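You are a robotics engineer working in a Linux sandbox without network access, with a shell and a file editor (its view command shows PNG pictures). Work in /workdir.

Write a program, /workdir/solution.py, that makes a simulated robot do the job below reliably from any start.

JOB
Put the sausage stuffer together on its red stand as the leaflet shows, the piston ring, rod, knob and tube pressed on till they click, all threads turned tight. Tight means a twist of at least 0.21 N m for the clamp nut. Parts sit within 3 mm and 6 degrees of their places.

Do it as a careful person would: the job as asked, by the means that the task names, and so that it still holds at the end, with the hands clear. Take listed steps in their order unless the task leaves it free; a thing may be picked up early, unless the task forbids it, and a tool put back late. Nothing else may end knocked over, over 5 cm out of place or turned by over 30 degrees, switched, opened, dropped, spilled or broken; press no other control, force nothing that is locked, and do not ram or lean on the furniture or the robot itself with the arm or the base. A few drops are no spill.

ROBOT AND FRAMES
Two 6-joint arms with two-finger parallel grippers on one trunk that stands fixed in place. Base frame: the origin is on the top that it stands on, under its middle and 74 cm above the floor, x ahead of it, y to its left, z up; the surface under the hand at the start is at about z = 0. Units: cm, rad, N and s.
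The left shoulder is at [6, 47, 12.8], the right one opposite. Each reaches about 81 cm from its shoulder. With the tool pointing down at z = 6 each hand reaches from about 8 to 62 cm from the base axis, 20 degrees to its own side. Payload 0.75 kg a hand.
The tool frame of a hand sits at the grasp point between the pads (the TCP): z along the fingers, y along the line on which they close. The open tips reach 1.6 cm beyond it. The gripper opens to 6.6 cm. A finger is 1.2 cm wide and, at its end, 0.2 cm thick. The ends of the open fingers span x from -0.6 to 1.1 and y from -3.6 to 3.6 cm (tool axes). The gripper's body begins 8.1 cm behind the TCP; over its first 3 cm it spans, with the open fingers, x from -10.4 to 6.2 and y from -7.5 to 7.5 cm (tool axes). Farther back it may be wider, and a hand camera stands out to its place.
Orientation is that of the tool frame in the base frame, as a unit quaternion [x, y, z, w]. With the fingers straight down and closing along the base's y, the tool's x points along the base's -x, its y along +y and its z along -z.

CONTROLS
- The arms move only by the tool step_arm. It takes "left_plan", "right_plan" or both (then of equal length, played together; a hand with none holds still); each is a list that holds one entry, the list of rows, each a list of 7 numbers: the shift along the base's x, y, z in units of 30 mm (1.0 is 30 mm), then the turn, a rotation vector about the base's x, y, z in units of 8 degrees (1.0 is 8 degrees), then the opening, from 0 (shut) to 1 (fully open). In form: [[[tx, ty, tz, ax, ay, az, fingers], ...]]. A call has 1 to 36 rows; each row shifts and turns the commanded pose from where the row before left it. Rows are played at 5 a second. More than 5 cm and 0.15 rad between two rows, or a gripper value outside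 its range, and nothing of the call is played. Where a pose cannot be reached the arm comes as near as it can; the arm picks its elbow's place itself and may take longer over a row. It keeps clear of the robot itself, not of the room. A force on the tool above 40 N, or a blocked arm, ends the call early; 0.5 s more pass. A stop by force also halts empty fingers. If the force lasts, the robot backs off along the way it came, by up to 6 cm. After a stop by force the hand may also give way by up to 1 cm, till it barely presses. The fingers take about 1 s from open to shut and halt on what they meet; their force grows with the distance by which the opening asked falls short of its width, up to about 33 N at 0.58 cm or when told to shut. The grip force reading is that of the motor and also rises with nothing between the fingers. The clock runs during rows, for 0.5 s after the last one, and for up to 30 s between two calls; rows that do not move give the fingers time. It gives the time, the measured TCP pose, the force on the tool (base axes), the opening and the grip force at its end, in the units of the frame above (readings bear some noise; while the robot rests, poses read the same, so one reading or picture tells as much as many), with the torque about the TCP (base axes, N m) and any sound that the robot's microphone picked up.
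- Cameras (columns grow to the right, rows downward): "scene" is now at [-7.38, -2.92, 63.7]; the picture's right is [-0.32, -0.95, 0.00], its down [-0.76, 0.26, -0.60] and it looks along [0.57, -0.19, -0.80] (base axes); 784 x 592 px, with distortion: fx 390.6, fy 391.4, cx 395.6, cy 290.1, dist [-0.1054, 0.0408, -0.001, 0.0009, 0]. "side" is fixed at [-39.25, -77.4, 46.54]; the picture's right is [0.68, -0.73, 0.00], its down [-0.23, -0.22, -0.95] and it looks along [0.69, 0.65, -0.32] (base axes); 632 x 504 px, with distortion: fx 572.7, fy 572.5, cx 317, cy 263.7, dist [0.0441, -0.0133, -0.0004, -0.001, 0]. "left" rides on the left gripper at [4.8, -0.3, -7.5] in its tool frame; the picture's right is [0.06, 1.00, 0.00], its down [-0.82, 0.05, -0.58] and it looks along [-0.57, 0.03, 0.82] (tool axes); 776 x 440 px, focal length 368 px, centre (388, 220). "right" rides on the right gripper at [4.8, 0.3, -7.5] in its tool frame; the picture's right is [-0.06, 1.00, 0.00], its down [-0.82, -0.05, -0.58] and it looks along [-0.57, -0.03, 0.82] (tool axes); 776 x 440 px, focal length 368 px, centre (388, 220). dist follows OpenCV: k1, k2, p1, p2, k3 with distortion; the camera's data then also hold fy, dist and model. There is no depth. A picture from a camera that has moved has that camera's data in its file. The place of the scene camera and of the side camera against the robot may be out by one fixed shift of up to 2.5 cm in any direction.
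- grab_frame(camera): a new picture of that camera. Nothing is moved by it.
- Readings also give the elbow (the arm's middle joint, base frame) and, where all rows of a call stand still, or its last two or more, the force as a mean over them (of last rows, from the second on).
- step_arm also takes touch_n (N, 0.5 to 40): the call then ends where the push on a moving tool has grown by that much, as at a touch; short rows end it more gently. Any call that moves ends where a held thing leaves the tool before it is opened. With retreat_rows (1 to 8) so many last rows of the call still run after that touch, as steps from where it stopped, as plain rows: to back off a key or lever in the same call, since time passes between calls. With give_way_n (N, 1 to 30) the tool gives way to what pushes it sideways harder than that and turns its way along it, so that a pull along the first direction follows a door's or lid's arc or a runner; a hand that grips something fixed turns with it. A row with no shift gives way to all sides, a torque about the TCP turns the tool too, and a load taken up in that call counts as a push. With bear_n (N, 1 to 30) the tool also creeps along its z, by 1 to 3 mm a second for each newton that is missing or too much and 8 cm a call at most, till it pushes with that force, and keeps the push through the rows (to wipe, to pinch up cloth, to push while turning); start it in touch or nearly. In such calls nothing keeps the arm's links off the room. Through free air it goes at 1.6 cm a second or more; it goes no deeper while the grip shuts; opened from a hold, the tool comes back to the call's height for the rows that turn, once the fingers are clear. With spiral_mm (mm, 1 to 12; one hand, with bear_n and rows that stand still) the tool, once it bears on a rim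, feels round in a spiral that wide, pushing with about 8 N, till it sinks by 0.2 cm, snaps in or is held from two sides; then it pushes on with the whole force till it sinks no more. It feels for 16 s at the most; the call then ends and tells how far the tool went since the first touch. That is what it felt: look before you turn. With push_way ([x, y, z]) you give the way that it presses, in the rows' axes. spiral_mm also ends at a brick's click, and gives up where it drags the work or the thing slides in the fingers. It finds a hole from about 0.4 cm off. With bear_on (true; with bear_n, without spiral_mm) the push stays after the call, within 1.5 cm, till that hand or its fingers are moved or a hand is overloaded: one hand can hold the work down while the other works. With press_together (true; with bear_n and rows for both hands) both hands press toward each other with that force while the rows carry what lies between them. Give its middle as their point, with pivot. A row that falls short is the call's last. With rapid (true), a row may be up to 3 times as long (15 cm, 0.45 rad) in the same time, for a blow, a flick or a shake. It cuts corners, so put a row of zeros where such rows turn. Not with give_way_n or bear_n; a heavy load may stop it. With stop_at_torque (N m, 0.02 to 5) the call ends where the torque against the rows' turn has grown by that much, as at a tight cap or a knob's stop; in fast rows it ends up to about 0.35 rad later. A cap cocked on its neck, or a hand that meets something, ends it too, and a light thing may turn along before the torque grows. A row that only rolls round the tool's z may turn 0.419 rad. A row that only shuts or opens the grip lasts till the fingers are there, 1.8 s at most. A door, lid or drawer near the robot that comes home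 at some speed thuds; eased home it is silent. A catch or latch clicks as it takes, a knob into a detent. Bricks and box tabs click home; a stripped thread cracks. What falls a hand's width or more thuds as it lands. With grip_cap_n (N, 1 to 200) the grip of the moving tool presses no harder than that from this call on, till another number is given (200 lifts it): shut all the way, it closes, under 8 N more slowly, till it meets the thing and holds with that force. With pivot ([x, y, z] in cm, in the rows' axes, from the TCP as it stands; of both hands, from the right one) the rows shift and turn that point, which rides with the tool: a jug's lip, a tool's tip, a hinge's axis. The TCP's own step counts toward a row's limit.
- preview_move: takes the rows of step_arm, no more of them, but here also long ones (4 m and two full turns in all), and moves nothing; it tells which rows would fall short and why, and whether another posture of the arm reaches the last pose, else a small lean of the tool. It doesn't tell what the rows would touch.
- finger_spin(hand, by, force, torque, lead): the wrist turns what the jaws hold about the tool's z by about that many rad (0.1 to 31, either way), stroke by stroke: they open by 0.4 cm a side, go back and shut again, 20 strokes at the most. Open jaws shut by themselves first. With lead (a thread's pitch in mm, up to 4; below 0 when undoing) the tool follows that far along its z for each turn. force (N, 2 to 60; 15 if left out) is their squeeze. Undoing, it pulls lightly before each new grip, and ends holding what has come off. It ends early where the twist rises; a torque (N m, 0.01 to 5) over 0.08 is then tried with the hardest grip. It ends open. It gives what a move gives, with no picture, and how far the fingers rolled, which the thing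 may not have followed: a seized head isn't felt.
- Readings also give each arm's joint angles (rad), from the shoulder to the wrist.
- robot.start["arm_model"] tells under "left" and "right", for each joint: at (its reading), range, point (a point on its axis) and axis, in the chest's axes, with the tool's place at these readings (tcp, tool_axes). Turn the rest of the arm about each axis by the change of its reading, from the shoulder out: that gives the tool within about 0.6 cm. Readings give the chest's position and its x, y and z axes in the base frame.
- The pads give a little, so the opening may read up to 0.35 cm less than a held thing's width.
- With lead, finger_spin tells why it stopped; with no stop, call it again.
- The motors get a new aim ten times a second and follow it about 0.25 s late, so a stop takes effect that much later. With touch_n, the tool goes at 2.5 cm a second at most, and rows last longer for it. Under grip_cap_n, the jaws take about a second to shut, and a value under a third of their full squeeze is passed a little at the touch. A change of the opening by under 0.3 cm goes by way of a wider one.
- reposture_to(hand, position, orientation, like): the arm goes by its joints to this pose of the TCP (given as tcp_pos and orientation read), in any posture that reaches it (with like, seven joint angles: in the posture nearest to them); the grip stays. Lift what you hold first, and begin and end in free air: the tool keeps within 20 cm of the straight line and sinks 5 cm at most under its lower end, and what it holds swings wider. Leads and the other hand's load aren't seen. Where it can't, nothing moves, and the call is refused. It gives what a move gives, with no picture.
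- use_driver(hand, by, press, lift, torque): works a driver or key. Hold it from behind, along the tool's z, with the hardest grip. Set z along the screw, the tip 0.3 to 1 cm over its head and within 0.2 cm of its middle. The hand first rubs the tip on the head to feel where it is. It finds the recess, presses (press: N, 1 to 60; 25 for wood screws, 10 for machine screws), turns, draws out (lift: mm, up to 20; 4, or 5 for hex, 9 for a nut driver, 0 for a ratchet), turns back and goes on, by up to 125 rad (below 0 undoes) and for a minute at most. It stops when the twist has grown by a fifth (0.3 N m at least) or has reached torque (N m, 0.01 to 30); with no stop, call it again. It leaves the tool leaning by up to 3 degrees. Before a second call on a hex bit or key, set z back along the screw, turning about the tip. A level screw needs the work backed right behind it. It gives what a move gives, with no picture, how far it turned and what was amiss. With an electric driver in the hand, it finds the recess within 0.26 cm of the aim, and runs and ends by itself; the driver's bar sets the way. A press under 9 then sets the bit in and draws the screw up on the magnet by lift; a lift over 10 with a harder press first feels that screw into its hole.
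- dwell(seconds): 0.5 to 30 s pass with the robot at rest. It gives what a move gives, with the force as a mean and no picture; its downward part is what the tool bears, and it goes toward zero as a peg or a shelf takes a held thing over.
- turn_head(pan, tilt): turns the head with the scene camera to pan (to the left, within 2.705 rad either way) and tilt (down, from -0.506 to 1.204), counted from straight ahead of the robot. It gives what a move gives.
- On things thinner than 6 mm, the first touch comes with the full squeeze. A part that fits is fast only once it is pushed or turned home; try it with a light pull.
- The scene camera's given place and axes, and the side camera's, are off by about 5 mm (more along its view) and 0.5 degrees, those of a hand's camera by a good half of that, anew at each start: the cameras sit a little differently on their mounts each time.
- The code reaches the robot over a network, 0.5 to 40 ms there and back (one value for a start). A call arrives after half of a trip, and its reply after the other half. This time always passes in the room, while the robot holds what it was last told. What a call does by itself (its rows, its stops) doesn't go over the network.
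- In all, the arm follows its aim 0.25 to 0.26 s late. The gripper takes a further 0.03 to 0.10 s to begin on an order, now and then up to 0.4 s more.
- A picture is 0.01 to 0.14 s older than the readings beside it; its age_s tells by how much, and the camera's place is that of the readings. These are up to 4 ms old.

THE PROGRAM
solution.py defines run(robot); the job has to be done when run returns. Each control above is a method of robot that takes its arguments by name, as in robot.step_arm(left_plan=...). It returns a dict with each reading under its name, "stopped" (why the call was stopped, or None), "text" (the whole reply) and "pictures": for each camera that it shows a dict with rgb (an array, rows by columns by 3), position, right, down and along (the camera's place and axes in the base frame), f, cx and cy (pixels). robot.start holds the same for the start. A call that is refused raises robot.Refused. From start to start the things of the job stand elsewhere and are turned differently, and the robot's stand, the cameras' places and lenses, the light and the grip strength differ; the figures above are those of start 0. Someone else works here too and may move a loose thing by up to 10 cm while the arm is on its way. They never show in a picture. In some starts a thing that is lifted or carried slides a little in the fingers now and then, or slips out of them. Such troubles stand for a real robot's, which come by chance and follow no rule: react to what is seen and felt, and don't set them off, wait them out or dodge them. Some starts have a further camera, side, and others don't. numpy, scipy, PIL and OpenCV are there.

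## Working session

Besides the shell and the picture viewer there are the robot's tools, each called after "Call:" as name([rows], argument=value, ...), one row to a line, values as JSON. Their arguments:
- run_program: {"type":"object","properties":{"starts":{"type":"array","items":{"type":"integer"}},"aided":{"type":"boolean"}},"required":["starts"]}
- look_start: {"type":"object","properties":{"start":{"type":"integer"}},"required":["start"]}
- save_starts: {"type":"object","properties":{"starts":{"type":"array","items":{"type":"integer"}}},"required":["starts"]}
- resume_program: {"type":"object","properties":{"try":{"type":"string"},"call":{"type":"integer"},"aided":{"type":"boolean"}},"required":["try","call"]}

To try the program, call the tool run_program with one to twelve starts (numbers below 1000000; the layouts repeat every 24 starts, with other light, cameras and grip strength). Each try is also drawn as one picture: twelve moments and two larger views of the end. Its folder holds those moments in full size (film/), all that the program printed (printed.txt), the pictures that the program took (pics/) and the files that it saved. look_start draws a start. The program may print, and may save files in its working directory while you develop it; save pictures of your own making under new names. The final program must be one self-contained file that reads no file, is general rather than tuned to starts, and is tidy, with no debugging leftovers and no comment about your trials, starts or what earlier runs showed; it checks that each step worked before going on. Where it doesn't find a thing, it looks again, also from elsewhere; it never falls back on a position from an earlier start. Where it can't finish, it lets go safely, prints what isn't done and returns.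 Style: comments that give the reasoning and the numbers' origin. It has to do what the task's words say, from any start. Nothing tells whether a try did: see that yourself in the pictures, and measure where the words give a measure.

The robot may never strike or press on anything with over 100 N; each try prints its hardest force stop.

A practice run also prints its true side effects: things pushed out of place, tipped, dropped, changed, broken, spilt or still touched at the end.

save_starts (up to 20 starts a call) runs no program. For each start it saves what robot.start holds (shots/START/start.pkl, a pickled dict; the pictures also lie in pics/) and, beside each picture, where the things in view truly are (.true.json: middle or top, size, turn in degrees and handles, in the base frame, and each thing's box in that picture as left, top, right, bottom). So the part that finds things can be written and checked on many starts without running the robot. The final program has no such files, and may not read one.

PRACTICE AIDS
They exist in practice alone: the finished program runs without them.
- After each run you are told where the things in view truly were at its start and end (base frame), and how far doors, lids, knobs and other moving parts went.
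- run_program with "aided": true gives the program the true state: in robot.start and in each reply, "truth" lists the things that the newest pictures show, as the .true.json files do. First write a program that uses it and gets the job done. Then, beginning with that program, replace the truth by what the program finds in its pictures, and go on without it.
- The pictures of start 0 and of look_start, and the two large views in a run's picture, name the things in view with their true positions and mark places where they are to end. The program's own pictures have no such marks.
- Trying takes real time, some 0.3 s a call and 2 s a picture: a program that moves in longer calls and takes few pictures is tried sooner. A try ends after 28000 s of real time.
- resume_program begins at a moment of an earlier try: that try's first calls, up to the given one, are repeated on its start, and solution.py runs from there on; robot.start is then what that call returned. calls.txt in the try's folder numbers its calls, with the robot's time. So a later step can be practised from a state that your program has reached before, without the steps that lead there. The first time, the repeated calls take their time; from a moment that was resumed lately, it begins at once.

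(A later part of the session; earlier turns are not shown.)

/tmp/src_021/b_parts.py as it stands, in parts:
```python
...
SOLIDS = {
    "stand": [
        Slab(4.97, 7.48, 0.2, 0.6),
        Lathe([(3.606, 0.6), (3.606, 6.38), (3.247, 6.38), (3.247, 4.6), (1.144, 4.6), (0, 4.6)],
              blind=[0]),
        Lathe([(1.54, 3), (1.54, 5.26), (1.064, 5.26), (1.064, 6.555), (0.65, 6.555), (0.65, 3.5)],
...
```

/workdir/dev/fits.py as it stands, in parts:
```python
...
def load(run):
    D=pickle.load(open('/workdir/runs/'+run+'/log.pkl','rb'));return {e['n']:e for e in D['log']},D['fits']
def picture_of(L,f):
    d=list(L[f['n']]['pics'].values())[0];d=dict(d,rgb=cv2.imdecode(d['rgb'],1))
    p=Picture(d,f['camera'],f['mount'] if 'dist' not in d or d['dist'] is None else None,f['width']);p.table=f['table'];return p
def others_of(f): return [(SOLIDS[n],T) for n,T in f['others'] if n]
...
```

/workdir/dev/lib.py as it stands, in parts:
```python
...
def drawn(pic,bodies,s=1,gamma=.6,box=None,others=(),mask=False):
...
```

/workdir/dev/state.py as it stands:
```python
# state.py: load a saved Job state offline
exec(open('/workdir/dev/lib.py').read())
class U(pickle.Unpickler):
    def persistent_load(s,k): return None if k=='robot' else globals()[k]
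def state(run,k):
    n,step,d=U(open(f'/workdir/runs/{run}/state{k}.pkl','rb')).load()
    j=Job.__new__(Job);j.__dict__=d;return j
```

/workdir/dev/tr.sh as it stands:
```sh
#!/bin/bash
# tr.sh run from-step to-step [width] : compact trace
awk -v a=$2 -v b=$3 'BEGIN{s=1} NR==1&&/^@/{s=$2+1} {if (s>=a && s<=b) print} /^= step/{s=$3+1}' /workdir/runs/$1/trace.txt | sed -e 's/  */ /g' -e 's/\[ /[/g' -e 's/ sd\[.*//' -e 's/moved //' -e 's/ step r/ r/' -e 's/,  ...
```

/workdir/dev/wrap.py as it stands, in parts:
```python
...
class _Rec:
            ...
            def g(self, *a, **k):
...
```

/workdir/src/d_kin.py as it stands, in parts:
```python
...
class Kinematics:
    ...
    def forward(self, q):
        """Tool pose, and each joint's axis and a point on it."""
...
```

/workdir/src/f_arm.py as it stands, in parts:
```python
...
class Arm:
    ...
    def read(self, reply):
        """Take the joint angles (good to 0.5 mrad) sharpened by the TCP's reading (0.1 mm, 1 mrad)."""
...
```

```bash
cd /workdir; dev/tr.sh 024_start107 6 7 170 | grep -v "fit loose" | grep -v sight_stand | grep -v " r4 "| grep -v -e settled -e " r1 " -e "lower to 2.60" -e " r3 " -e r17 -e "> rub" | cut -c1-140 | sed -n '8,92p'
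```

```text
 #305 t414.6 r6 p[43.03 -39.59 16.37] F[-0.7 0.5 -7.7] Mz-0.02 q6 0.045 w1.05 g33.3 
> bring [5.5 3]
 #306 pic truth [(rod [6.9 -23.92 13.2] 0 98.0) (believed [6.98 -23.94 13.42])]
 fit firm rod share 0.79 mm[-1.69 0.61 -0.36] deg[0.54 0.32 -0.02] at[6.87 -23.86 5.89] axis[-0.1 -0.63]
 #307 t419.0 r15 p[36.16 -15.17 25.92] F[-7.8 -8.6 -7.5] Mz-0.05 q6 -0.031 w1.06 g33.1 
> enter [1.55 piston]
 #310 pic truth [(rod [0.0 0.18 19.7] 1 135.0) (believed [-0.08 0.17 19.86])]
 fit firm rod share 0.68 mm[-1.22 -1.1 0.16] deg[0.22 0.16 0.02] at[0.03 0.14 12.41] axis[-0.89 -0.2 ]
 SLID rod mm[1.35 0.01 0.68] deg[0.04 -0.03 0.02]
 lower to 0.70: 0.67 aside(base) [-0.64 -0.37 0. ]
 #322 t436.7 r2 p[35.99 -15.03 17.6] F[4.4 5.6 14.4] Mz0.04 q6 -0.031 w1.06 g33.2 heard: snap
 lower to 0.00: 0.16 aside(base) [-0.31 -0.16 0. ]
> press []
 #336 t454.1 r2 p[36.05 -15.16 17.59] F[7.5 6.9 19.1] Mz0.02 q6 -0.037 w1.06 g33.3 
 lower to -0.30: 0.14 aside(base) [1.29 1.12 -0. ]
> let_go []
 #337 t455.0 r2 p[36.06 -15.18 17.48] F[-1.0 -0.1 -2.7] Mz0.0 q6 -0.037 w2.96 g0.0 
 #338 t456.6 r5 p[36.07 -15.13 21.81] F[-1.4 -1.5 -8.1] Mz0.01 q6 -0.037 w2.96 g0.1 
 #339 pic truth [(rod [0.0 -0.02 14.4] 0 135.0)]
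 fit check rod share 0.88 mm[-0.19 -0.29 0.51] deg[0.04 0.01 0. ] at[-0.03 -0.03 7.01] axis[0.01 -0.05]
 fit check piston share 0.89 mm[0.06 -0.18 0.35] deg[-0.17 -0.1 -0. ] at[0. -0.02 5.2 ] axis[-0.1 0.16]
= step 6 (mount rod) done at call 339
> pick [barrel]
 #340 t460.6 r14 p[24.43 -0.22 16.68] F[0.8 1.9 5.9] Mz0.07 q6 -0.037 w6.56 g0.1 
 #341 pic truth [(barrel [-11.1 14.98 6.3] 0 -167.0)]
 fit confirm barrel share 0.58 mm[-0.23 -0.88 -0.43] deg[0.02 -0.06 0. ] at[-11.14 14.9 -0.02] axis[0. 0.01]
 #342 t461.6 r2 p[24.54 -0.51 14.59] F[1.4 1.8 6.1] Mz0.02 q6 -0.047 w6.56 g0.1 
 #343 t463.6 r7 p[24.72 -0.54 10.59] F[2.0 1.6 5.5] Mz-0.05 q6 -0.047 w6.56 g0.1 
 #344 t465.0 r2 p[24.74 -0.56 10.59] F[-3.3 -5.9 0.0] Mz-0.03 q6 -0.047 w5.92 g32.7 
> bring [18.5]
 #346 pic truth [(barrel [-10.7 14.88 8.6] 0 -167.0) (believed [-10.75 14.79 8.55])]
 fit firm barrel share 0.64 mm[0.07 -0.31 0.11] deg[0.2 -0.2 -0.02] at[-10.73 14.74 2.31] axis[-0.31 -0.05]
 #347 t473.3 r27 p[36.2 -15.48 33.99] F[11.5 11.9 11.1] Mz0.01 q6 -0.279 w5.92 g32.7 
 #348 pic truth [(barrel [0.4 -0.02 29.6] 0 -175.0) (believed [0.31 -0.07 29.73])]
 fit firm barrel share 0.64 mm[0.05 -0.29 0.09] deg[0.18 -0.24 -0.03] at[0.33 -0.05 23.48] axis[-0.15 -0.11]
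 #349 t475.4 r5 p[35.89 -15.42 27.61] F[11.3 10.8 7.6] Mz0.02 q6 -0.298 w5.92 g32.5 
 lower to 12.00: 12.03 aside(base) [0.02 0.05 0. ]
 #350 t477.1 r6 p[35.79 -15.43 19.06] F[1.3 2.1 5.8] Mz0.02 q6 -0.34 w5.92 g32.4 
> enter [1.6 rod]
 #351 pic truth [(barrel [0.0 0.08 14.7] 1 -175.0) (believed [-0.04 0.03 14.83])]
 fit firm barrel share 0.68 mm[0.01 -0.33 0.09] deg[0.17 -0.21 -0.02] at[-0.04 0.02 8.58] axis[-0.05 0.09]
 #352 t478.5 r2 p[35.76 -15.48 17.53] F[0.9 2.6 5.7] Mz0.03 q6 -0.353 w5.92 g32.8 
 lower to 0.75: 1.59 aside(base) [1.55 6.65 -0. ]
< rub 1.2938863370411244
 #365 pic truth [(barrel [0.2 -0.22 14.1] 4 -174.0) (believed [0.19 -0.07 14.19])]
 fit firm barrel share 0.68 mm[-0. -0.33 0.1 ] deg[0.17 -0.2 -0.02] at[0.2 -0.07 7.94] axis[-0.07 -0.01]
 SLID barrel mm[6.09 -1.05 -2.64] deg[0.59 3.68 -0.41]
 lower to 0.75: 1.58 aside(base) [2.21 5.76 -0. ]
< rub 1.2809045253930353
 #378 pic truth [(barrel [-0.3 -0.22 13.9] 3 -174.0) (believed [-0.23 -0.18 14.03])]
 fit firm barrel share 0.58 mm[-0.2 -0.17 0.01] deg[-0.05 0.08 -0.01] at[-0.23 -0.21 7.78] axis[-0.12 0.1 ]
 SLID barrel mm[4.31 -0.62 -2.11] deg[0.35 2.98 -0.26]
 lower to 0.75: 1.59 aside(base) [1.97 6.28 -0. ]
< rub 1.3457466283999473
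 #384 pic truth [(barrel [-0.2 -0.22 13.9] 3 -173.0) (believed [-0.19 -0.17 13.99])]
 fit firm barrel share 0.60 mm[-0.21 -0.09 0.01] deg[0. 0.13 0.01] at[-0.23 -0.15 7.74] axis[0.3 -0.31]
 SLID barrel mm[3.41 -0.38 -1.94] deg[0.21 2.46 -0.13]
 fit check rod share 0.88 mm[-0.24 -0.13 1.05] deg[-0.07 0.04 0. ] at[-0.08 -0.09 7.06] axis[0.1 -0. ]
 lower to 0.75: 1.61 aside(base) [2.11 5.36 0. ]
< rub 1.295613109520687
 #400 pic truth [(barrel [-0.2 -0.32 13.9] 4 -173.0) (believed [-0.16 -0.17 14.0])]
 fit firm barrel share 0.63 mm[-0.15 -0.15 -0.01] deg[-0.05 0.06 -0. ] at[-0.2 -0.16 7.75] axis[0.28 -0.12]
 SLID barrel mm[5.12 -0.49 -3.22] deg[0.25 3.72 -0.13]
 lower to 0.75: 1.63 aside(base) [3.35 4.56 -0. ]
< rub 1.2269786386055177
 #417 pic truth [(barrel [-0.1 -0.22 13.8] 4 -173.0) (believed [-0.09 -0.1 13.95])]
 fit firm barrel share 0.64 mm[-0.25 -0.24 -0.03] deg[-0.1 0.12 -0.01] at[-0.14 -0.14 7.69] axis[0.39 0.27]
 SLID barrel mm[4.31 -0.25 -3.07] deg[0.16 3.29 -0.02]
 lower to 0.75: 1.62 aside(base) [2.22 4.76 -0. ]
< rub 1.3212746710417225
 #433 pic truth [(barrel [-0.2 -0.22 13.7] 4 -172.0) (believed [-0.14 -0.16 13.75])]
 fit firm barrel share 0.81 mm[-0.25 -0.39 -0.04] deg[-0.14 0.13 0.01] at[-0.19 -0.21 7.5 ] axis[0.31 0.27]
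 SLID barrel mm[4.44 0.04 -3.59] deg[0.08 3.53 0.13]
 lower to 0.75: 1.64 aside(base) [1.41 4.52 -0. ]
< rub 1.2991714753886594
 #438 pic truth [(barrel [-0.2 -0.22 13.7] 4 -171.0) (believed [-0.16 -0.22 13.84])]
 fit firm barrel share 0.85 mm[-0.16 -0.24 -0.01] deg[-0.05 0.06 0. ] at[-0.2 -0.23 7.58] axis[0.23 0.01]
 SLID barrel mm[4.38 0. -4.21] deg[0.1 3.85 0.11]
 fit check rod share 0.52 mm[-1.18 -1.04 1.65] deg[0.09 -0.11 -0. ] at[-0.15 -0.19 7.22] axis[-0.06 -0.07]
 lower to 0.75: 1.56 aside(base) [1.9 3.94 0. ]
< rub 1.3180808426901809
 #448 pic truth [(barrel [-0.4 -0.22 13.9] 3 -171.0) (believed [-0.31 -0.18 13.97])]
 fit firm barrel share 0.88 mm[-0.15 -0.25 0. ] deg[-0.03 0.03 -0. ] at[-0.34 -0.18 7.72] axis[0.17 -0.19]
 SLID barrel mm[3.93 -0.02 -3.99] deg[0.09 3.42 0.08]
 lower to 0.75: 1.66 aside(base) [0.92 4.97 -0. ]
```

```bash
cd /workdir; cat > /tmp/t5.py <<'E'
exec(open('/workdir/dev/fits.py').read().split("if __name__")[0])
L,F=load('024_start107');ims=[]
for n in (351,365,400,438):
    fs=[f for f in F if f['n']==n and f['name']=='barrel'];f=max(fs[1:] if n>351 else fs[:1],key=lambda f:f['share'])
    print(n,[round(g['share'],2) for g in fs])
    p=picture_of(L,f);im=drawn(p,[(SOLIDS['barrel'],f['T'])],2,others=others_of(f))[:700,350:1250];ims.append(im)
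cv2.imwrite('/workdir/v/a.png',np.vstack([np.hstack(ims[:2]),np.hstack(ims[2:])]))
E
python /tmp/t5.py; grep -n "settled" runs/024_start107/trace.txt | awk -F: '$1>620 && $1<900' | cut -c1-50 | head -0; dev/tr.sh 024_start107 7 7 | grep settled | head -16 | tr '\n' ' '
```

```text
351 [np.float64(0.68), np.float64(0.68), np.float64(0.68), np.float64(0.68)]
365 [np.float64(0.68), np.float64(0.6), np.float64(0.46), np.float64(0.6)]
400 [np.float64(0.63), np.float64(0.65), np.float64(0.63), np.float64(0.65)]
438 [np.float64(0.85), np.float64(0.88), np.float64(0.86), np.float64(0.91)]
 settled [0.61 0.97 -0.17]  settled [-0.28 0.29 -1.53]  settled [0.36 -0.11 -0.32]  settled [0.44 0.15 0.14]  settled [-0.04 -0.18 1.58]  settled [2.01 0.58 -1.26]  settled [0.46 0.01 -1.69]  settled [-0.26 -0.03 -0.24]  settled [-0.34 -0.43 -0.45]  settled [-0.81 1.36 -2.3 ]  settled [-0.08 -0.58 0.69]  settled [-0.43 0.21 0.71]  settled [1.62 0.17 0.53]  settled [-0.42 0.16 0.29]  settled [0.39 -0.36 -1.94]  settled [-1.32 1.43 1.3 ] 
```

View /workdir/v/a.png

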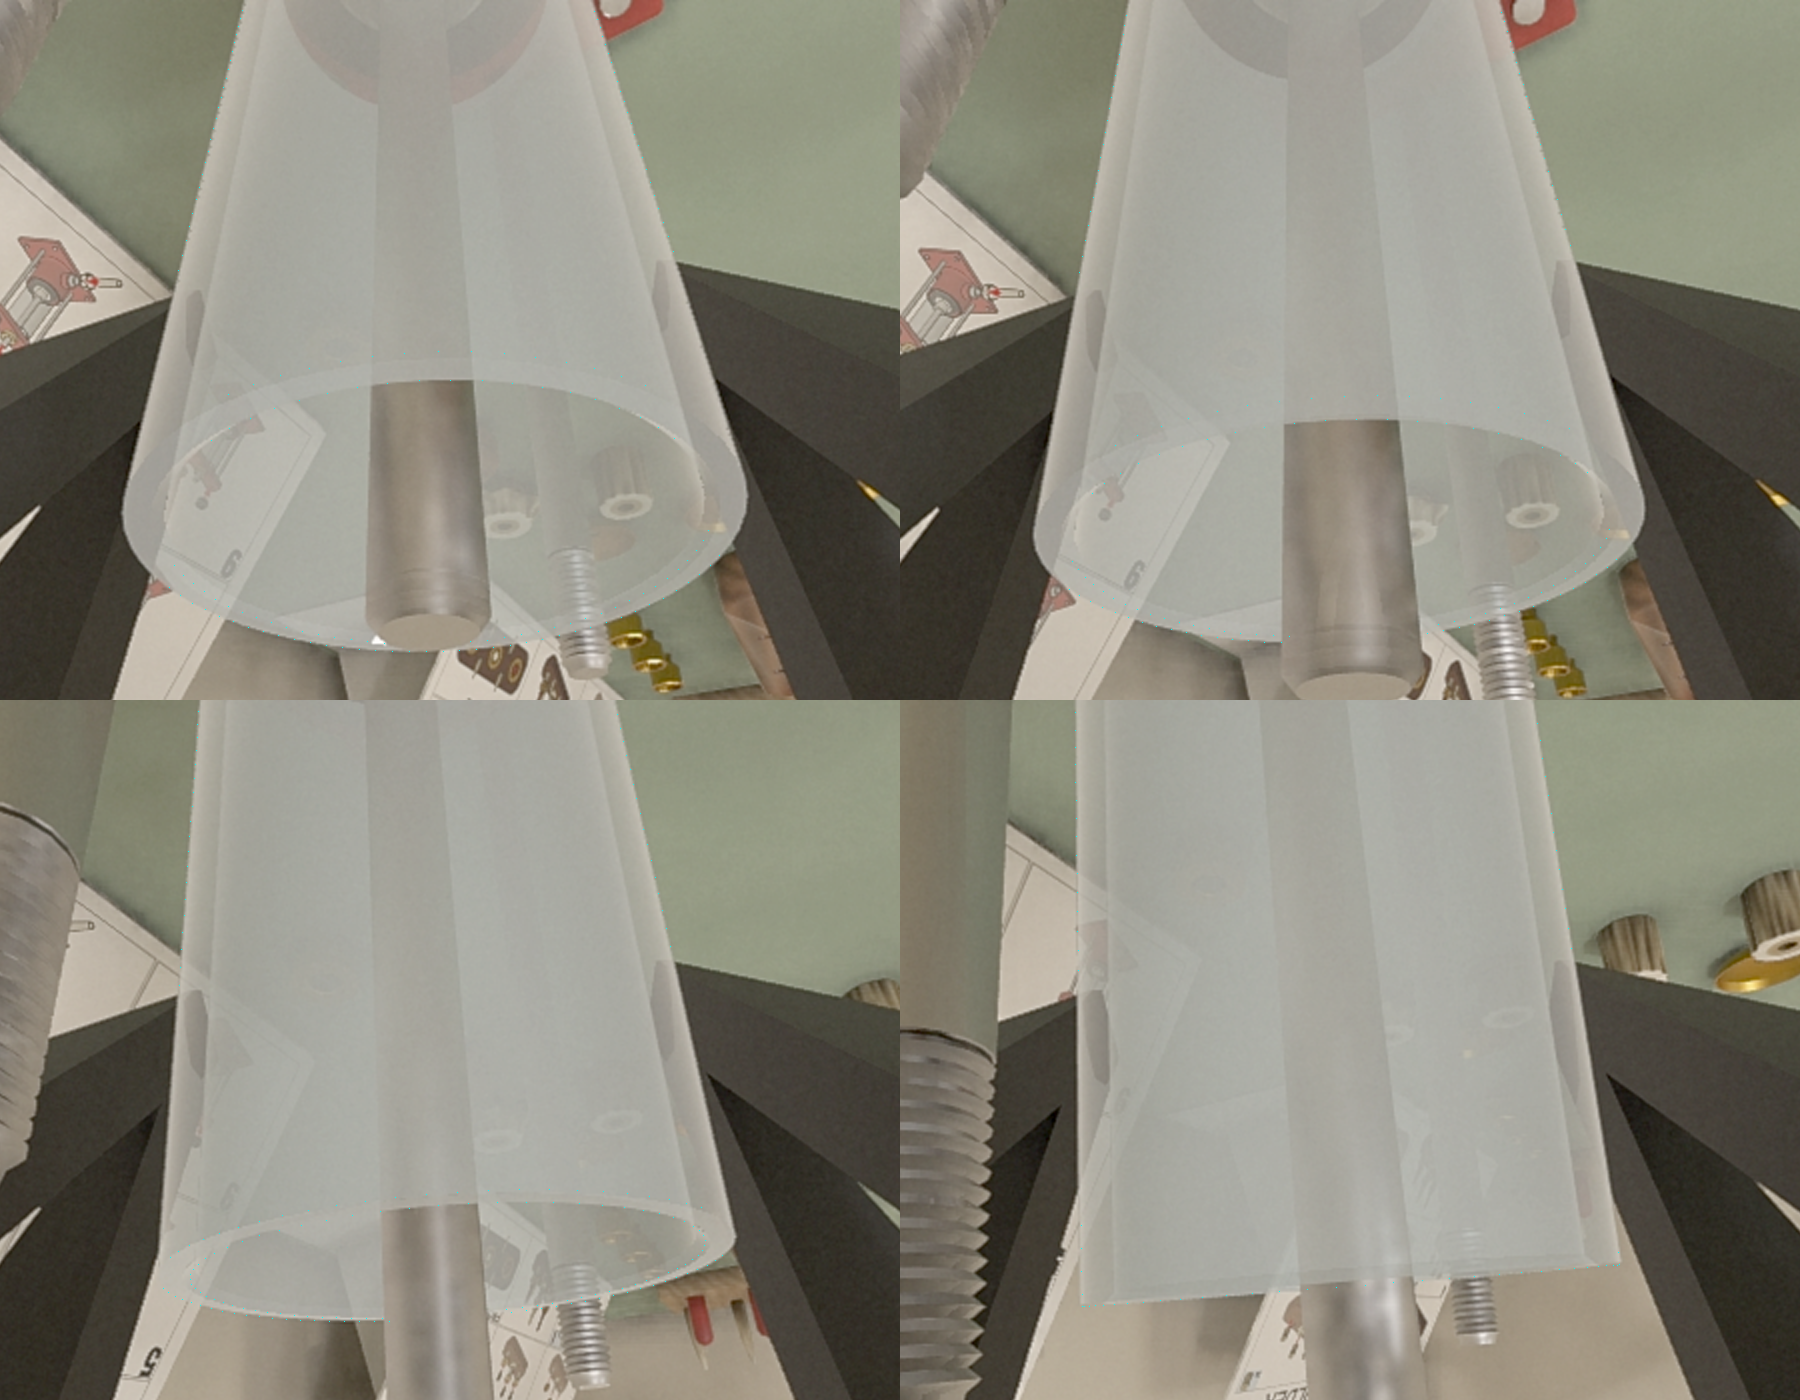

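```bash
cd /workdir; python - <<'E'
import pickle
D=pickle.load(open('/workdir/runs/024_start107/log.pkl','rb'))
last=None
for e in D['log']:
    if 330<=e['n']<=760:
        t={t['name']:t for t in e['r'].get('truth',[])}
        s=' '.join(f"{k[-6:]} {t[k]['centre']} t{t[k]['tilt']}" for k in ('piston','push rod','base seal') if k in t)
        if s!=last and e['name']=='grab_frame': print(e['n'],s);last=s
E
dev/tr.sh 024_start107 7 7 150 | grep -e "^>" -e "^mount" -e "check rod" -e "lower to 0.75" | grep -v rub | tail -32
```

```text
339 piston [35.9, -15.8, 6.8] t0 sh rod [35.9, -15.8, 14.4] t0 e seal [36.0, -15.7, 4.9] t0
365 piston [35.8, -16.2, 6.8] t0 sh rod [35.8, -16.2, 14.4] t0 e seal [36.0, -15.7, 4.9] t0
378 piston [35.7, -16.1, 6.8] t2 sh rod [35.8, -15.9, 14.4] t2 e seal [36.0, -15.7, 4.9] t0
384 piston [35.6, -16.2, 6.8] t1 sh rod [35.6, -16.2, 14.4] t1 e seal [35.9, -15.7, 4.9] t0
400 piston [35.7, -16.1, 6.8] t1 sh rod [35.8, -16.0, 14.4] t1 e seal [35.9, -15.7, 4.9] t0
417 piston [35.7, -16.1, 6.8] t0 sh rod [35.7, -16.1, 14.4] t0 e seal [35.9, -15.7, 4.9] t0
433 piston [35.8, -15.8, 7.0] t9 sh rod [36.4, -14.8, 14.5] t9 e seal [35.9, -15.7, 4.9] t0
438 piston [35.7, -16.1, 6.8] t0 sh rod [35.7, -16.1, 14.4] t0 e seal [35.9, -15.7, 4.9] t0
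448 piston [35.6, -16.2, 6.8] t0 sh rod [35.6, -16.2, 14.4] t0 e seal [35.9, -15.7, 4.9] t0
465 piston [35.8, -15.8, 7.0] t10 sh rod [36.4, -14.7, 14.5] t10 e seal [35.9, -15.7, 4.9] t0
482 piston [35.7, -16.0, 6.9] t4 sh rod [36.0, -15.6, 14.5] t4 e seal [35.9, -15.7, 4.9] t0
496 piston [35.6, -16.1, 6.8] t0 sh rod [35.6, -16.1, 14.4] t0 e seal [35.9, -15.7, 4.9] t0
513 piston [35.5, -16.1, 6.8] t0 sh rod [35.5, -16.1, 14.4] t0 e seal [35.9, -15.7, 4.9] t0
525 piston [35.7, -16.2, 6.8] t0 sh rod [35.7, -16.2, 14.4] t0 e seal [35.9, -15.7, 4.9] t0
552 piston [35.8, -16.2, 6.8] t0 sh rod [35.8, -16.2, 14.4] t0 e seal [35.9, -15.7, 4.9] t0
569 piston [35.8, -16.2, 6.8] t0 sh rod [35.8, -16.2, 14.4] t0 e seal [36.0, -15.7, 4.9] t0
602 piston [35.8, -16.3, 6.8] t0 sh rod [35.8, -16.3, 14.4] t0 e seal [36.0, -15.7, 4.9] t0
624 piston [35.9, -16.3, 6.8] t0 sh rod [35.9, -16.3, 14.4] t0 e seal [36.0, -15.8, 4.9] t0
641 piston [35.8, -16.3, 6.8] t0 sh rod [35.8, -16.3, 14.4] t0 e seal [36.0, -15.8, 4.9] t0
652 piston [35.7, -16.2, 6.8] t0 sh rod [35.7, -16.2, 14.4] t0 e seal [36.0, -15.8, 4.9] t0
666 piston [35.6, -16.2, 6.8] t0 sh rod [35.6, -16.2, 14.4] t0 e seal [36.0, -15.8, 4.9] t0
675 piston [35.7, -16.1, 6.9] t2 sh rod [35.6, -16.3, 14.5] t2 e seal [36.0, -15.8, 4.9] t0
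692 piston [35.6, -16.3, 7.1] t8 sh rod [35.1, -17.2, 14.7] t8 e seal [36.0, -15.7, 4.9] t0
706 piston [35.7, -16.0, 6.8] t1 sh rod [35.8, -15.9, 14.4] t1 e seal [36.0, -15.7, 4.9] t0
715 piston [35.6, -16.1, 6.8] t1 sh rod [35.7, -16.0, 14.4] t1 e seal [36.0, -15.7, 4.9] t0
726 piston [35.5, -16.0, 6.8] t0 sh rod [35.5, -16.0, 14.4] t0 e seal [36.0, -15.7, 4.9] t0
745 piston [35.9, -15.8, 6.8] t0 sh rod [35.9, -15.8, 14.4] t0 e seal [36.0, -15.7, 4.9] t0
 lower to 0.75: 1.67 aside(base) [2.56 1.76 0. ]
 lower to 0.75: 1.56 aside(base) [1.57 3.5 0. ]
 lower to 0.75: 1.62 aside(base) [1.65 1.72 0. ]
mount barrel: the barrel doesnt go in
> bring [18.5]
> enter [1.6 rod]
 lower to 0.75: 1.66 aside(base) [-1.12 4.11 -0. ]
 lower to 0.75: 1.54 aside(base) [0.08 3.67 0. ]
mount barrel: the barrel has shifted in the fingers
> bring [18.5]
mount barrel: the barrel needs another grip
> lay_down []
> pick [barrel]
> bring [18.5]
> enter [1.6 rod]
 lower to 0.75: 1.54 aside(base) [3.97 7.74 -0. ]
 lower to 0.75: 1.60 aside(base) [3.01 5.45 0.01]
 lower to 0.75: 1.67 aside(base) [1.83 4.03 -0. ]
 fit check rod share 0.76 mm[1.3 -3.44 -1.06] deg[0.27 0.14 -0. ] at[-0.07 -0.47 7.06] axis[0.16 -0.21]
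 lower to 0.75: 1.36 aside(base) [2.5 3.76 -0.01]
 lower to 0.75: 1.38 aside(base) [3.2 4.51 -0. ]
 lower to 0.75: 1.41 aside(base) [1.51 3.95 -0. ]
 lower to 0.75: 1.72 aside(base) [3. 3.33 -0.01]
 fit check rod share 0.86 mm[-2.17 0.46 -0.4 ] deg[-0.05 -0.22 -0. ] at[-0.26 -0.42 7.02] axis[-0.05 -0.19]
 lower to 0.75: 1.39 aside(base) [1.87 3.44 -0. ]
 lower to 0.75: 1.64 aside(base) [3.44 5.18 -0. ]
 lower to 0.75: 1.55 aside(base) [3.04 4.75 -0. ]
 lower to 0.75: 1.38 aside(base) [1.47 3.4 0. ]
 fit check rod share 0.60 mm[2.63 2.7 -0.3 ] deg[-0.24 0.31 0. ] at[0.07 -0.13 7. ] axis[0.2 0.05]
 lower to 0.75: 1.69 aside(base) [3.15 3.92 -0. ]
 lower to 0.75: 1.65 aside(base) [1.82 4.3 -0. ]
> let_go [9]
```

```bash
cd /workdir; cat > /tmp/t6.py <<'E'
exec(open('/workdir/dev/state.py').read())
import glob
np.set_printoptions(precision=2,suppress=True,linewidth=200)
# within settle runs: residual of tcp against aim, in Cartesian, lag correlations
for run in ['024_start107','024_start102','024_start105','024_start108','024_start110']:
    j=state(run,3);M=j.arm.model
    L=pickle.load(open(f'/workdir/runs/{run}/log.pkl','rb'))['log']
    seqs=[];cur=[]
    for e in L:
        rows=e['kw'].get('right_plan',[[]])[0]
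        ok=e['name']=='step_arm' and len(rows)==4 and np.abs(rows[1][:6]).max()<1e-6 and np.abs(rows[3][:6]).max()<1e-6
        if ok:
            T=M.forward(e['aim'])[0];cur.append(np.array(e['r']['right_tcp_pos'])-T[:3,3])
        else:
            if len(cur)>1: seqs.append(np.array(cur)*10)
            cur=[]
    out=[]
    for lag in (1,2,3,4,6,8):
        d=[s[lag:]-s[:-lag] for s in seqs if len(s)>lag]
        if d: d=np.vstack(d);out.append(f"lag{lag}(n{len(d)}) {d.std(0)}")
    print(run,*out,sep='\n   ')
E
python /tmp/t6.py; python - <<'E'
import pickle
D=pickle.load(open('/workdir/runs/024_start107/log.pkl','rb'))
print([k for k in D['log'][0]['r']]); print(D['log'][130]['r']['text'][-400:])
E
```

```text
024_start107
   lag1(n395) [1.26 1.36 1.42]
   lag2(n342) [1.52 1.56 1.8 ]
   lag3(n293) [1.67 1.72 2.03]
   lag4(n246) [1.72 1.8  2.1 ]
   lag6(n165) [1.59 1.89 2.19]
   lag8(n96) [1.62 1.76 2.25]
024_start102
   lag1(n183) [0.93 0.89 0.9 ]
   lag2(n147) [1.21 1.06 1.1 ]
   lag3(n118) [1.32 1.08 1.17]
   lag4(n94) [1.4  1.11 1.17]
   lag6(n56) [1.59 1.09 1.22]
   lag8(n29) [1.6  0.77 1.08]
024_start105
   lag1(n70) [0.92 0.83 1.01]
   lag2(n54) [1.11 0.99 1.05]
   lag3(n43) [1.42 1.15 1.01]
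   lag4(n33) [1.51 1.24 1.19]
   lag6(n18) [1.28 1.1  1.23]
   lag8(n9) [0.88 1.09 0.62]
024_start108
   lag1(n68) [0.93 0.96 0.88]
   lag2(n56) [1.09 1.24 0.91]
   lag3(n45) [1.13 1.19 0.94]
   lag4(n35) [1.06 1.01 1.05]
   lag6(n21) [1.32 1.2  0.97]
   lag8(n11) [1.22 0.92 0.82]
024_start110
   lag1(n6) [0.77 0.35 0.59]
   lag2(n2) [0.5  0.44 0.59]
   lag3(n1) [0. 0. 0.]
['stopped', 'text', 't', 'left_tcp_pos', 'left_orientation', 'left_force', 'left_ft_torque', 'left_gripper_width', 'left_finger_force', 'left_joint angles', 'left_elbow', 'right_tcp_pos', 'right_orientation', 'right_force', 'right_ft_torque', 'right_gripper_width', 'right_finger_force', 'right_joint angles', 'right_elbow', 'chest position', 'chest axes', 'head pan, tilt', 'truth', 'arm_model']
5, 2.7, 6.2]
right_ft_torque: [-0.18, 0.25, 0.02]
right_gripper_width: 4.98
right_finger_force: 32.3
right_joint angles: [0.82, 0.326, 0.0, 1.602, -0.017, 1.194, -0.131]
right_elbow: [16.4, -35.81, 39.31]
right joints allow a turn about the tool's z of: [3.142, -2.793]
chest position: [0.01, 0.0, 12.79]
chest axes: [[1.0, 0.0, 0.0], [0.0, 1.0, 0.0], [0.0, 0.0, 1.0]]
head pan, tilt: [-0.182, 0.998]
```

```bash
cd /workdir; dev/tr.sh 024_start107 14 14 230 | grep -v sight_stand | grep -v " r4 " | cut -c1-230 | head -48; echo; for s in 100 101 102 104 105 106 107 108 109 110 111; do echo -n "$s: "; grep "fit sight_nut" runs/024_start$s/trace.txt | sed -e 's/\[ */[/g' -e 's/  */ /g' | awk '{z=$0; sub(/.*at\[/,"",z); sub(/\].*/,"",z); split(z,a," "); printf "%s/%.2f ", $5, a[3]-18.8}'; echo; done
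```

```text
> tighten [nut 2]
> sight_nut [nut 2]
 #971 t1373.9 r2 p[35.72 -10.01 24.69] F[9.9 10.6 7.6] Mz0.0 q6 2.808 w3.78 g0.1 
 #973 pic truth [(nut [0.0 5.38 19.7] 0 -29.0) (nut [0.0 -5.42 19.7] 0 140.0)]
 fit sight_nut nut share 0.74 mm[0.07 0.24 0.63] deg[-0.03 -0. 0. ] at[0.05 5.52 19.09] axis[0.13 0.2 ]
< sight_nut (array([34.97 -9.72 19.09]) np.float64(0.3214304325969053))
 #974 t1376.4 r2 p[35.84 -10.04 23.91] F[-2.7 -4.6 -6.2] Mz0.02 q6 2.808 w3.78 g0.1 
 #975 t1377.3 r2 p[35.86 -9.98 21.59] F[13.9 16.9 6.6] Mz0.03 q6 2.808 w3.78 g0.1 
 settled [0.26 -0.44 1.63]
 #976 t1378.2 r2 p[35.87 -10.02 21.58] F[-0.1 0.2 -1.0] Mz0.02 q6 2.808 w3.78 g0.0 
 #977 t1380.7 r10 p[35.83 -9.94 22.17] F[-4.0 -4.4 -2.9] Mz0.0 q6 -1.178 w3.78 g0.0 
 #978 t1381.7 r2 p[35.84 -9.98 22.48] F[-5.7 -8.3 -6.4] Mz0.06 q6 -1.18 w0.0 g25.8 
tighten nut 2: there is nothing between the fingers
> tighten [nut 2]
> sight_nut [nut 2]
 #979 t1382.6 r2 p[35.84 -10.01 22.92] F[-6.1 -7.9 -7.0] Mz-0.02 q6 -1.18 w3.8 g0.0 
 #981 pic truth [(nut [0.0 5.38 19.7] 0 -29.0) (nut [0.0 -5.42 19.7] 0 140.0)]
 fit sight_nut nut share 0.72 mm[0.06 -1.74 -0.59] deg[0.08 0.01 -0. ] at[0.06 5.26 18.99] axis[0.19 0.07]
< sight_nut (array([34.99 -9.97 18.99]) np.float64(0.26271628115220835))
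 #982 t1385.2 r2 p[35.96 -9.86 24.46] F[2.1 3.4 0.3] Mz-0.04 q6 -1.182 w3.8 g0.1 
 #983 t1386.3 r3 p[35.79 -10.04 21.46] F[13.3 17.0 6.9] Mz-0.02 q6 -1.18 w3.8 g0.2 
 settled [-0.71 1.22 1.39]
 #984 t1387.2 r2 p[35.79 -10.02 21.43] F[-4.1 -5.2 -5.8] Mz-0.01 q6 -1.18 w3.8 g0.0 
 #985 t1387.9 r1 p[35.75 -10.07 21.46] F[-4.6 -6.1 -5.0] Mz0.03 q6 -1.185 w3.8 g0.0 
 #986 t1388.8 r2 p[35.79 -10.06 21.47] F[-4.1 -6.5 -2.0] Mz-0.01 q6 -1.187 w2.83 g33.0 
 #987 t1389.5 r1 p[35.79 -10.06 21.46] F[4.8 6.0 6.1] Mz0.0 q6 -1.187 w2.83 g33.1 
 #988 t1396.8 r34 {stop_at_torque: 0.3} p[35.8 -10.02 21.39] F[0.4 0.3 0.3] Mz0.09 q6 2.805 w2.8 g32.6 
 #989 t1397.8 r2 p[35.72 -10.05 21.49] F[-8.2 -9.9 -8.0] Mz-0.04 q6 2.808 w3.8 g0.0 
 #990 t1398.5 r1 p[35.8 -10.13 21.45] F[-11.7 -14.1 -9.3] Mz-0.01 q6 2.806 w3.8 g0.0 
 settled [-0.49 0.6 1.22]
 #991 t1399.4 r2 p[35.75 -10.16 21.56] F[-7.5 -9.4 -7.1] Mz-0.01 q6 2.806 w3.8 g0.0 
 #992 t1401.9 r10 p[35.9 -10.09 21.47] F[4.3 6.7 2.2] Mz-0.04 q6 -1.176 w3.8 g0.1 
 #993 t1402.8 r2 p[35.85 -10.13 21.46] F[9.7 12.7 10.8] Mz0.08 q6 -1.187 w2.88 g33.3 
 #994 t1403.5 r1 p[35.85 -10.15 21.47] F[10.1 11.8 13.4] Mz0.07 q6 -1.183 w2.88 g33.2 
 #995 t1408.5 r34 {stop_at_torque: 0.3} p[35.49 -10.17 21.45] F[-6.2 -8.8 -1.5] Mz-0.11 q6 0.7 w2.76 g33.7 stopped in row 17 : the torque grew by the amount asked
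 #996 t1409.2 r1 p[35.49 -10.17 21.45] F[-6.0 -9.4 -2.2] Mz0.27 q6 0.703 w2.76 g33.4 
 #997 t1409.9 r1 p[35.49 -10.16 21.45] F[7.5 7.2 9.7] Mz0.37 q6 0.73 w2.76 g32.9 
 #998 t1410.6 r1 p[35.48 -10.15 21.45] F[6.2 7.0 9.1] Mz0.48 q6 0.763 w2.76 g33.5 
> sight_nut [nut 2]
 #999 t1411.5 r2 p[35.48 -10.16 21.45] F[-2.0 -2.6 -2.2] Mz-0.01 q6 0.757 w3.76 g0.0 
 #1001 pic truth [(nut [0.0 5.38 19.6] 0 17.0) (nut [0.0 -5.42 19.7] 0 141.0)]
 fit sight_nut nut share 0.68 mm[-1.02 0.47 -1.82] deg[-0.01 0.01 -0. ] at[-0.11 5.37 18.83] axis[0.17 0.08]
< sight_nut (array([34.82 -9.87 18.83]) np.float64(0.0810031735450707))
= step 14 (tighten nut 2) done at call 1001

100: 0.61/0.86 0.79/0.20 0.62/0.85 0.83/0.31 0.69/0.34 0.78/0.06 0.76/0.14 0.72/0.14 0.75/0.18 0.74/0.14 
101: 0.66/0.92 0.79/0.16 0.66/0.62 0.78/0.29 0.75/0.37 0.79/0.15 0.79/0.04 0.69/0.11 0.76/0.10 0.80/0.09 
102: 0.70/0.46 0.78/0.37 0.72/0.70 0.82/0.17 0.79/0.08 0.75/0.02 0.75/0.07 0.75/0.16 0.72/0.07 0.85/0.00 
104: 0.64/0.88 0.80/0.19 0.65/0.79 0.82/0.25 0.80/0.27 0.74/-0.03 0.73/-0.07 0.75/0.12 0.73/0.22 0.72/0.02 
105: 0.75/0.94 0.80/0.29 0.67/0.82 0.89/0.24 0.84/0.27 0.80/0.09 0.76/0.30 0.77/0.20 0.75/0.16 0.78/0.09 
106: 0.62/0.78 0.75/0.21 0.69/0.74 0.81/0.22 0.78/0.24 0.65/-0.07 0.64/-0.01 0.76/0.10 0.79/0.12 0.77/0.09 
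107: 0.60/1.00 0.75/0.23 0.64/0.79 0.80/0.23 0.74/0.29 0.72/0.19 0.68/0.03 0.78/0.15 0.71/0.13 0.74/0.20 0.70/0.08 
108: 0.66/0.75 0.72/0.06 0.70/0.81 0.79/0.22 0.74/0.23 0.71/0.05 0.74/0.04 0.79/0.10 0.76/0.17 0.74/0.06 
109: 0.75/0.95 0.79/0.17 0.78/0.85 0.76/0.35 0.77/0.37 0.76/0.05 0.84/0.22 0.77/0.19 0.78/0.19 0.79/0.05 
110: 0.69/0.82 0.86/0.20 0.67/0.82 0.88/0.24 0.79/0.23 0.72/0.09 0.77/0.08 0.79/0.22 0.77/0.11 0.73/0.15 
111: 0.65/0.93 0.83/0.27 0.64/0.82 0.77/0.22 0.77/0.25 0.74/-0.01 0.65/0.20 0.75/0.32 0.68/0.11 0.69/0.07 
```

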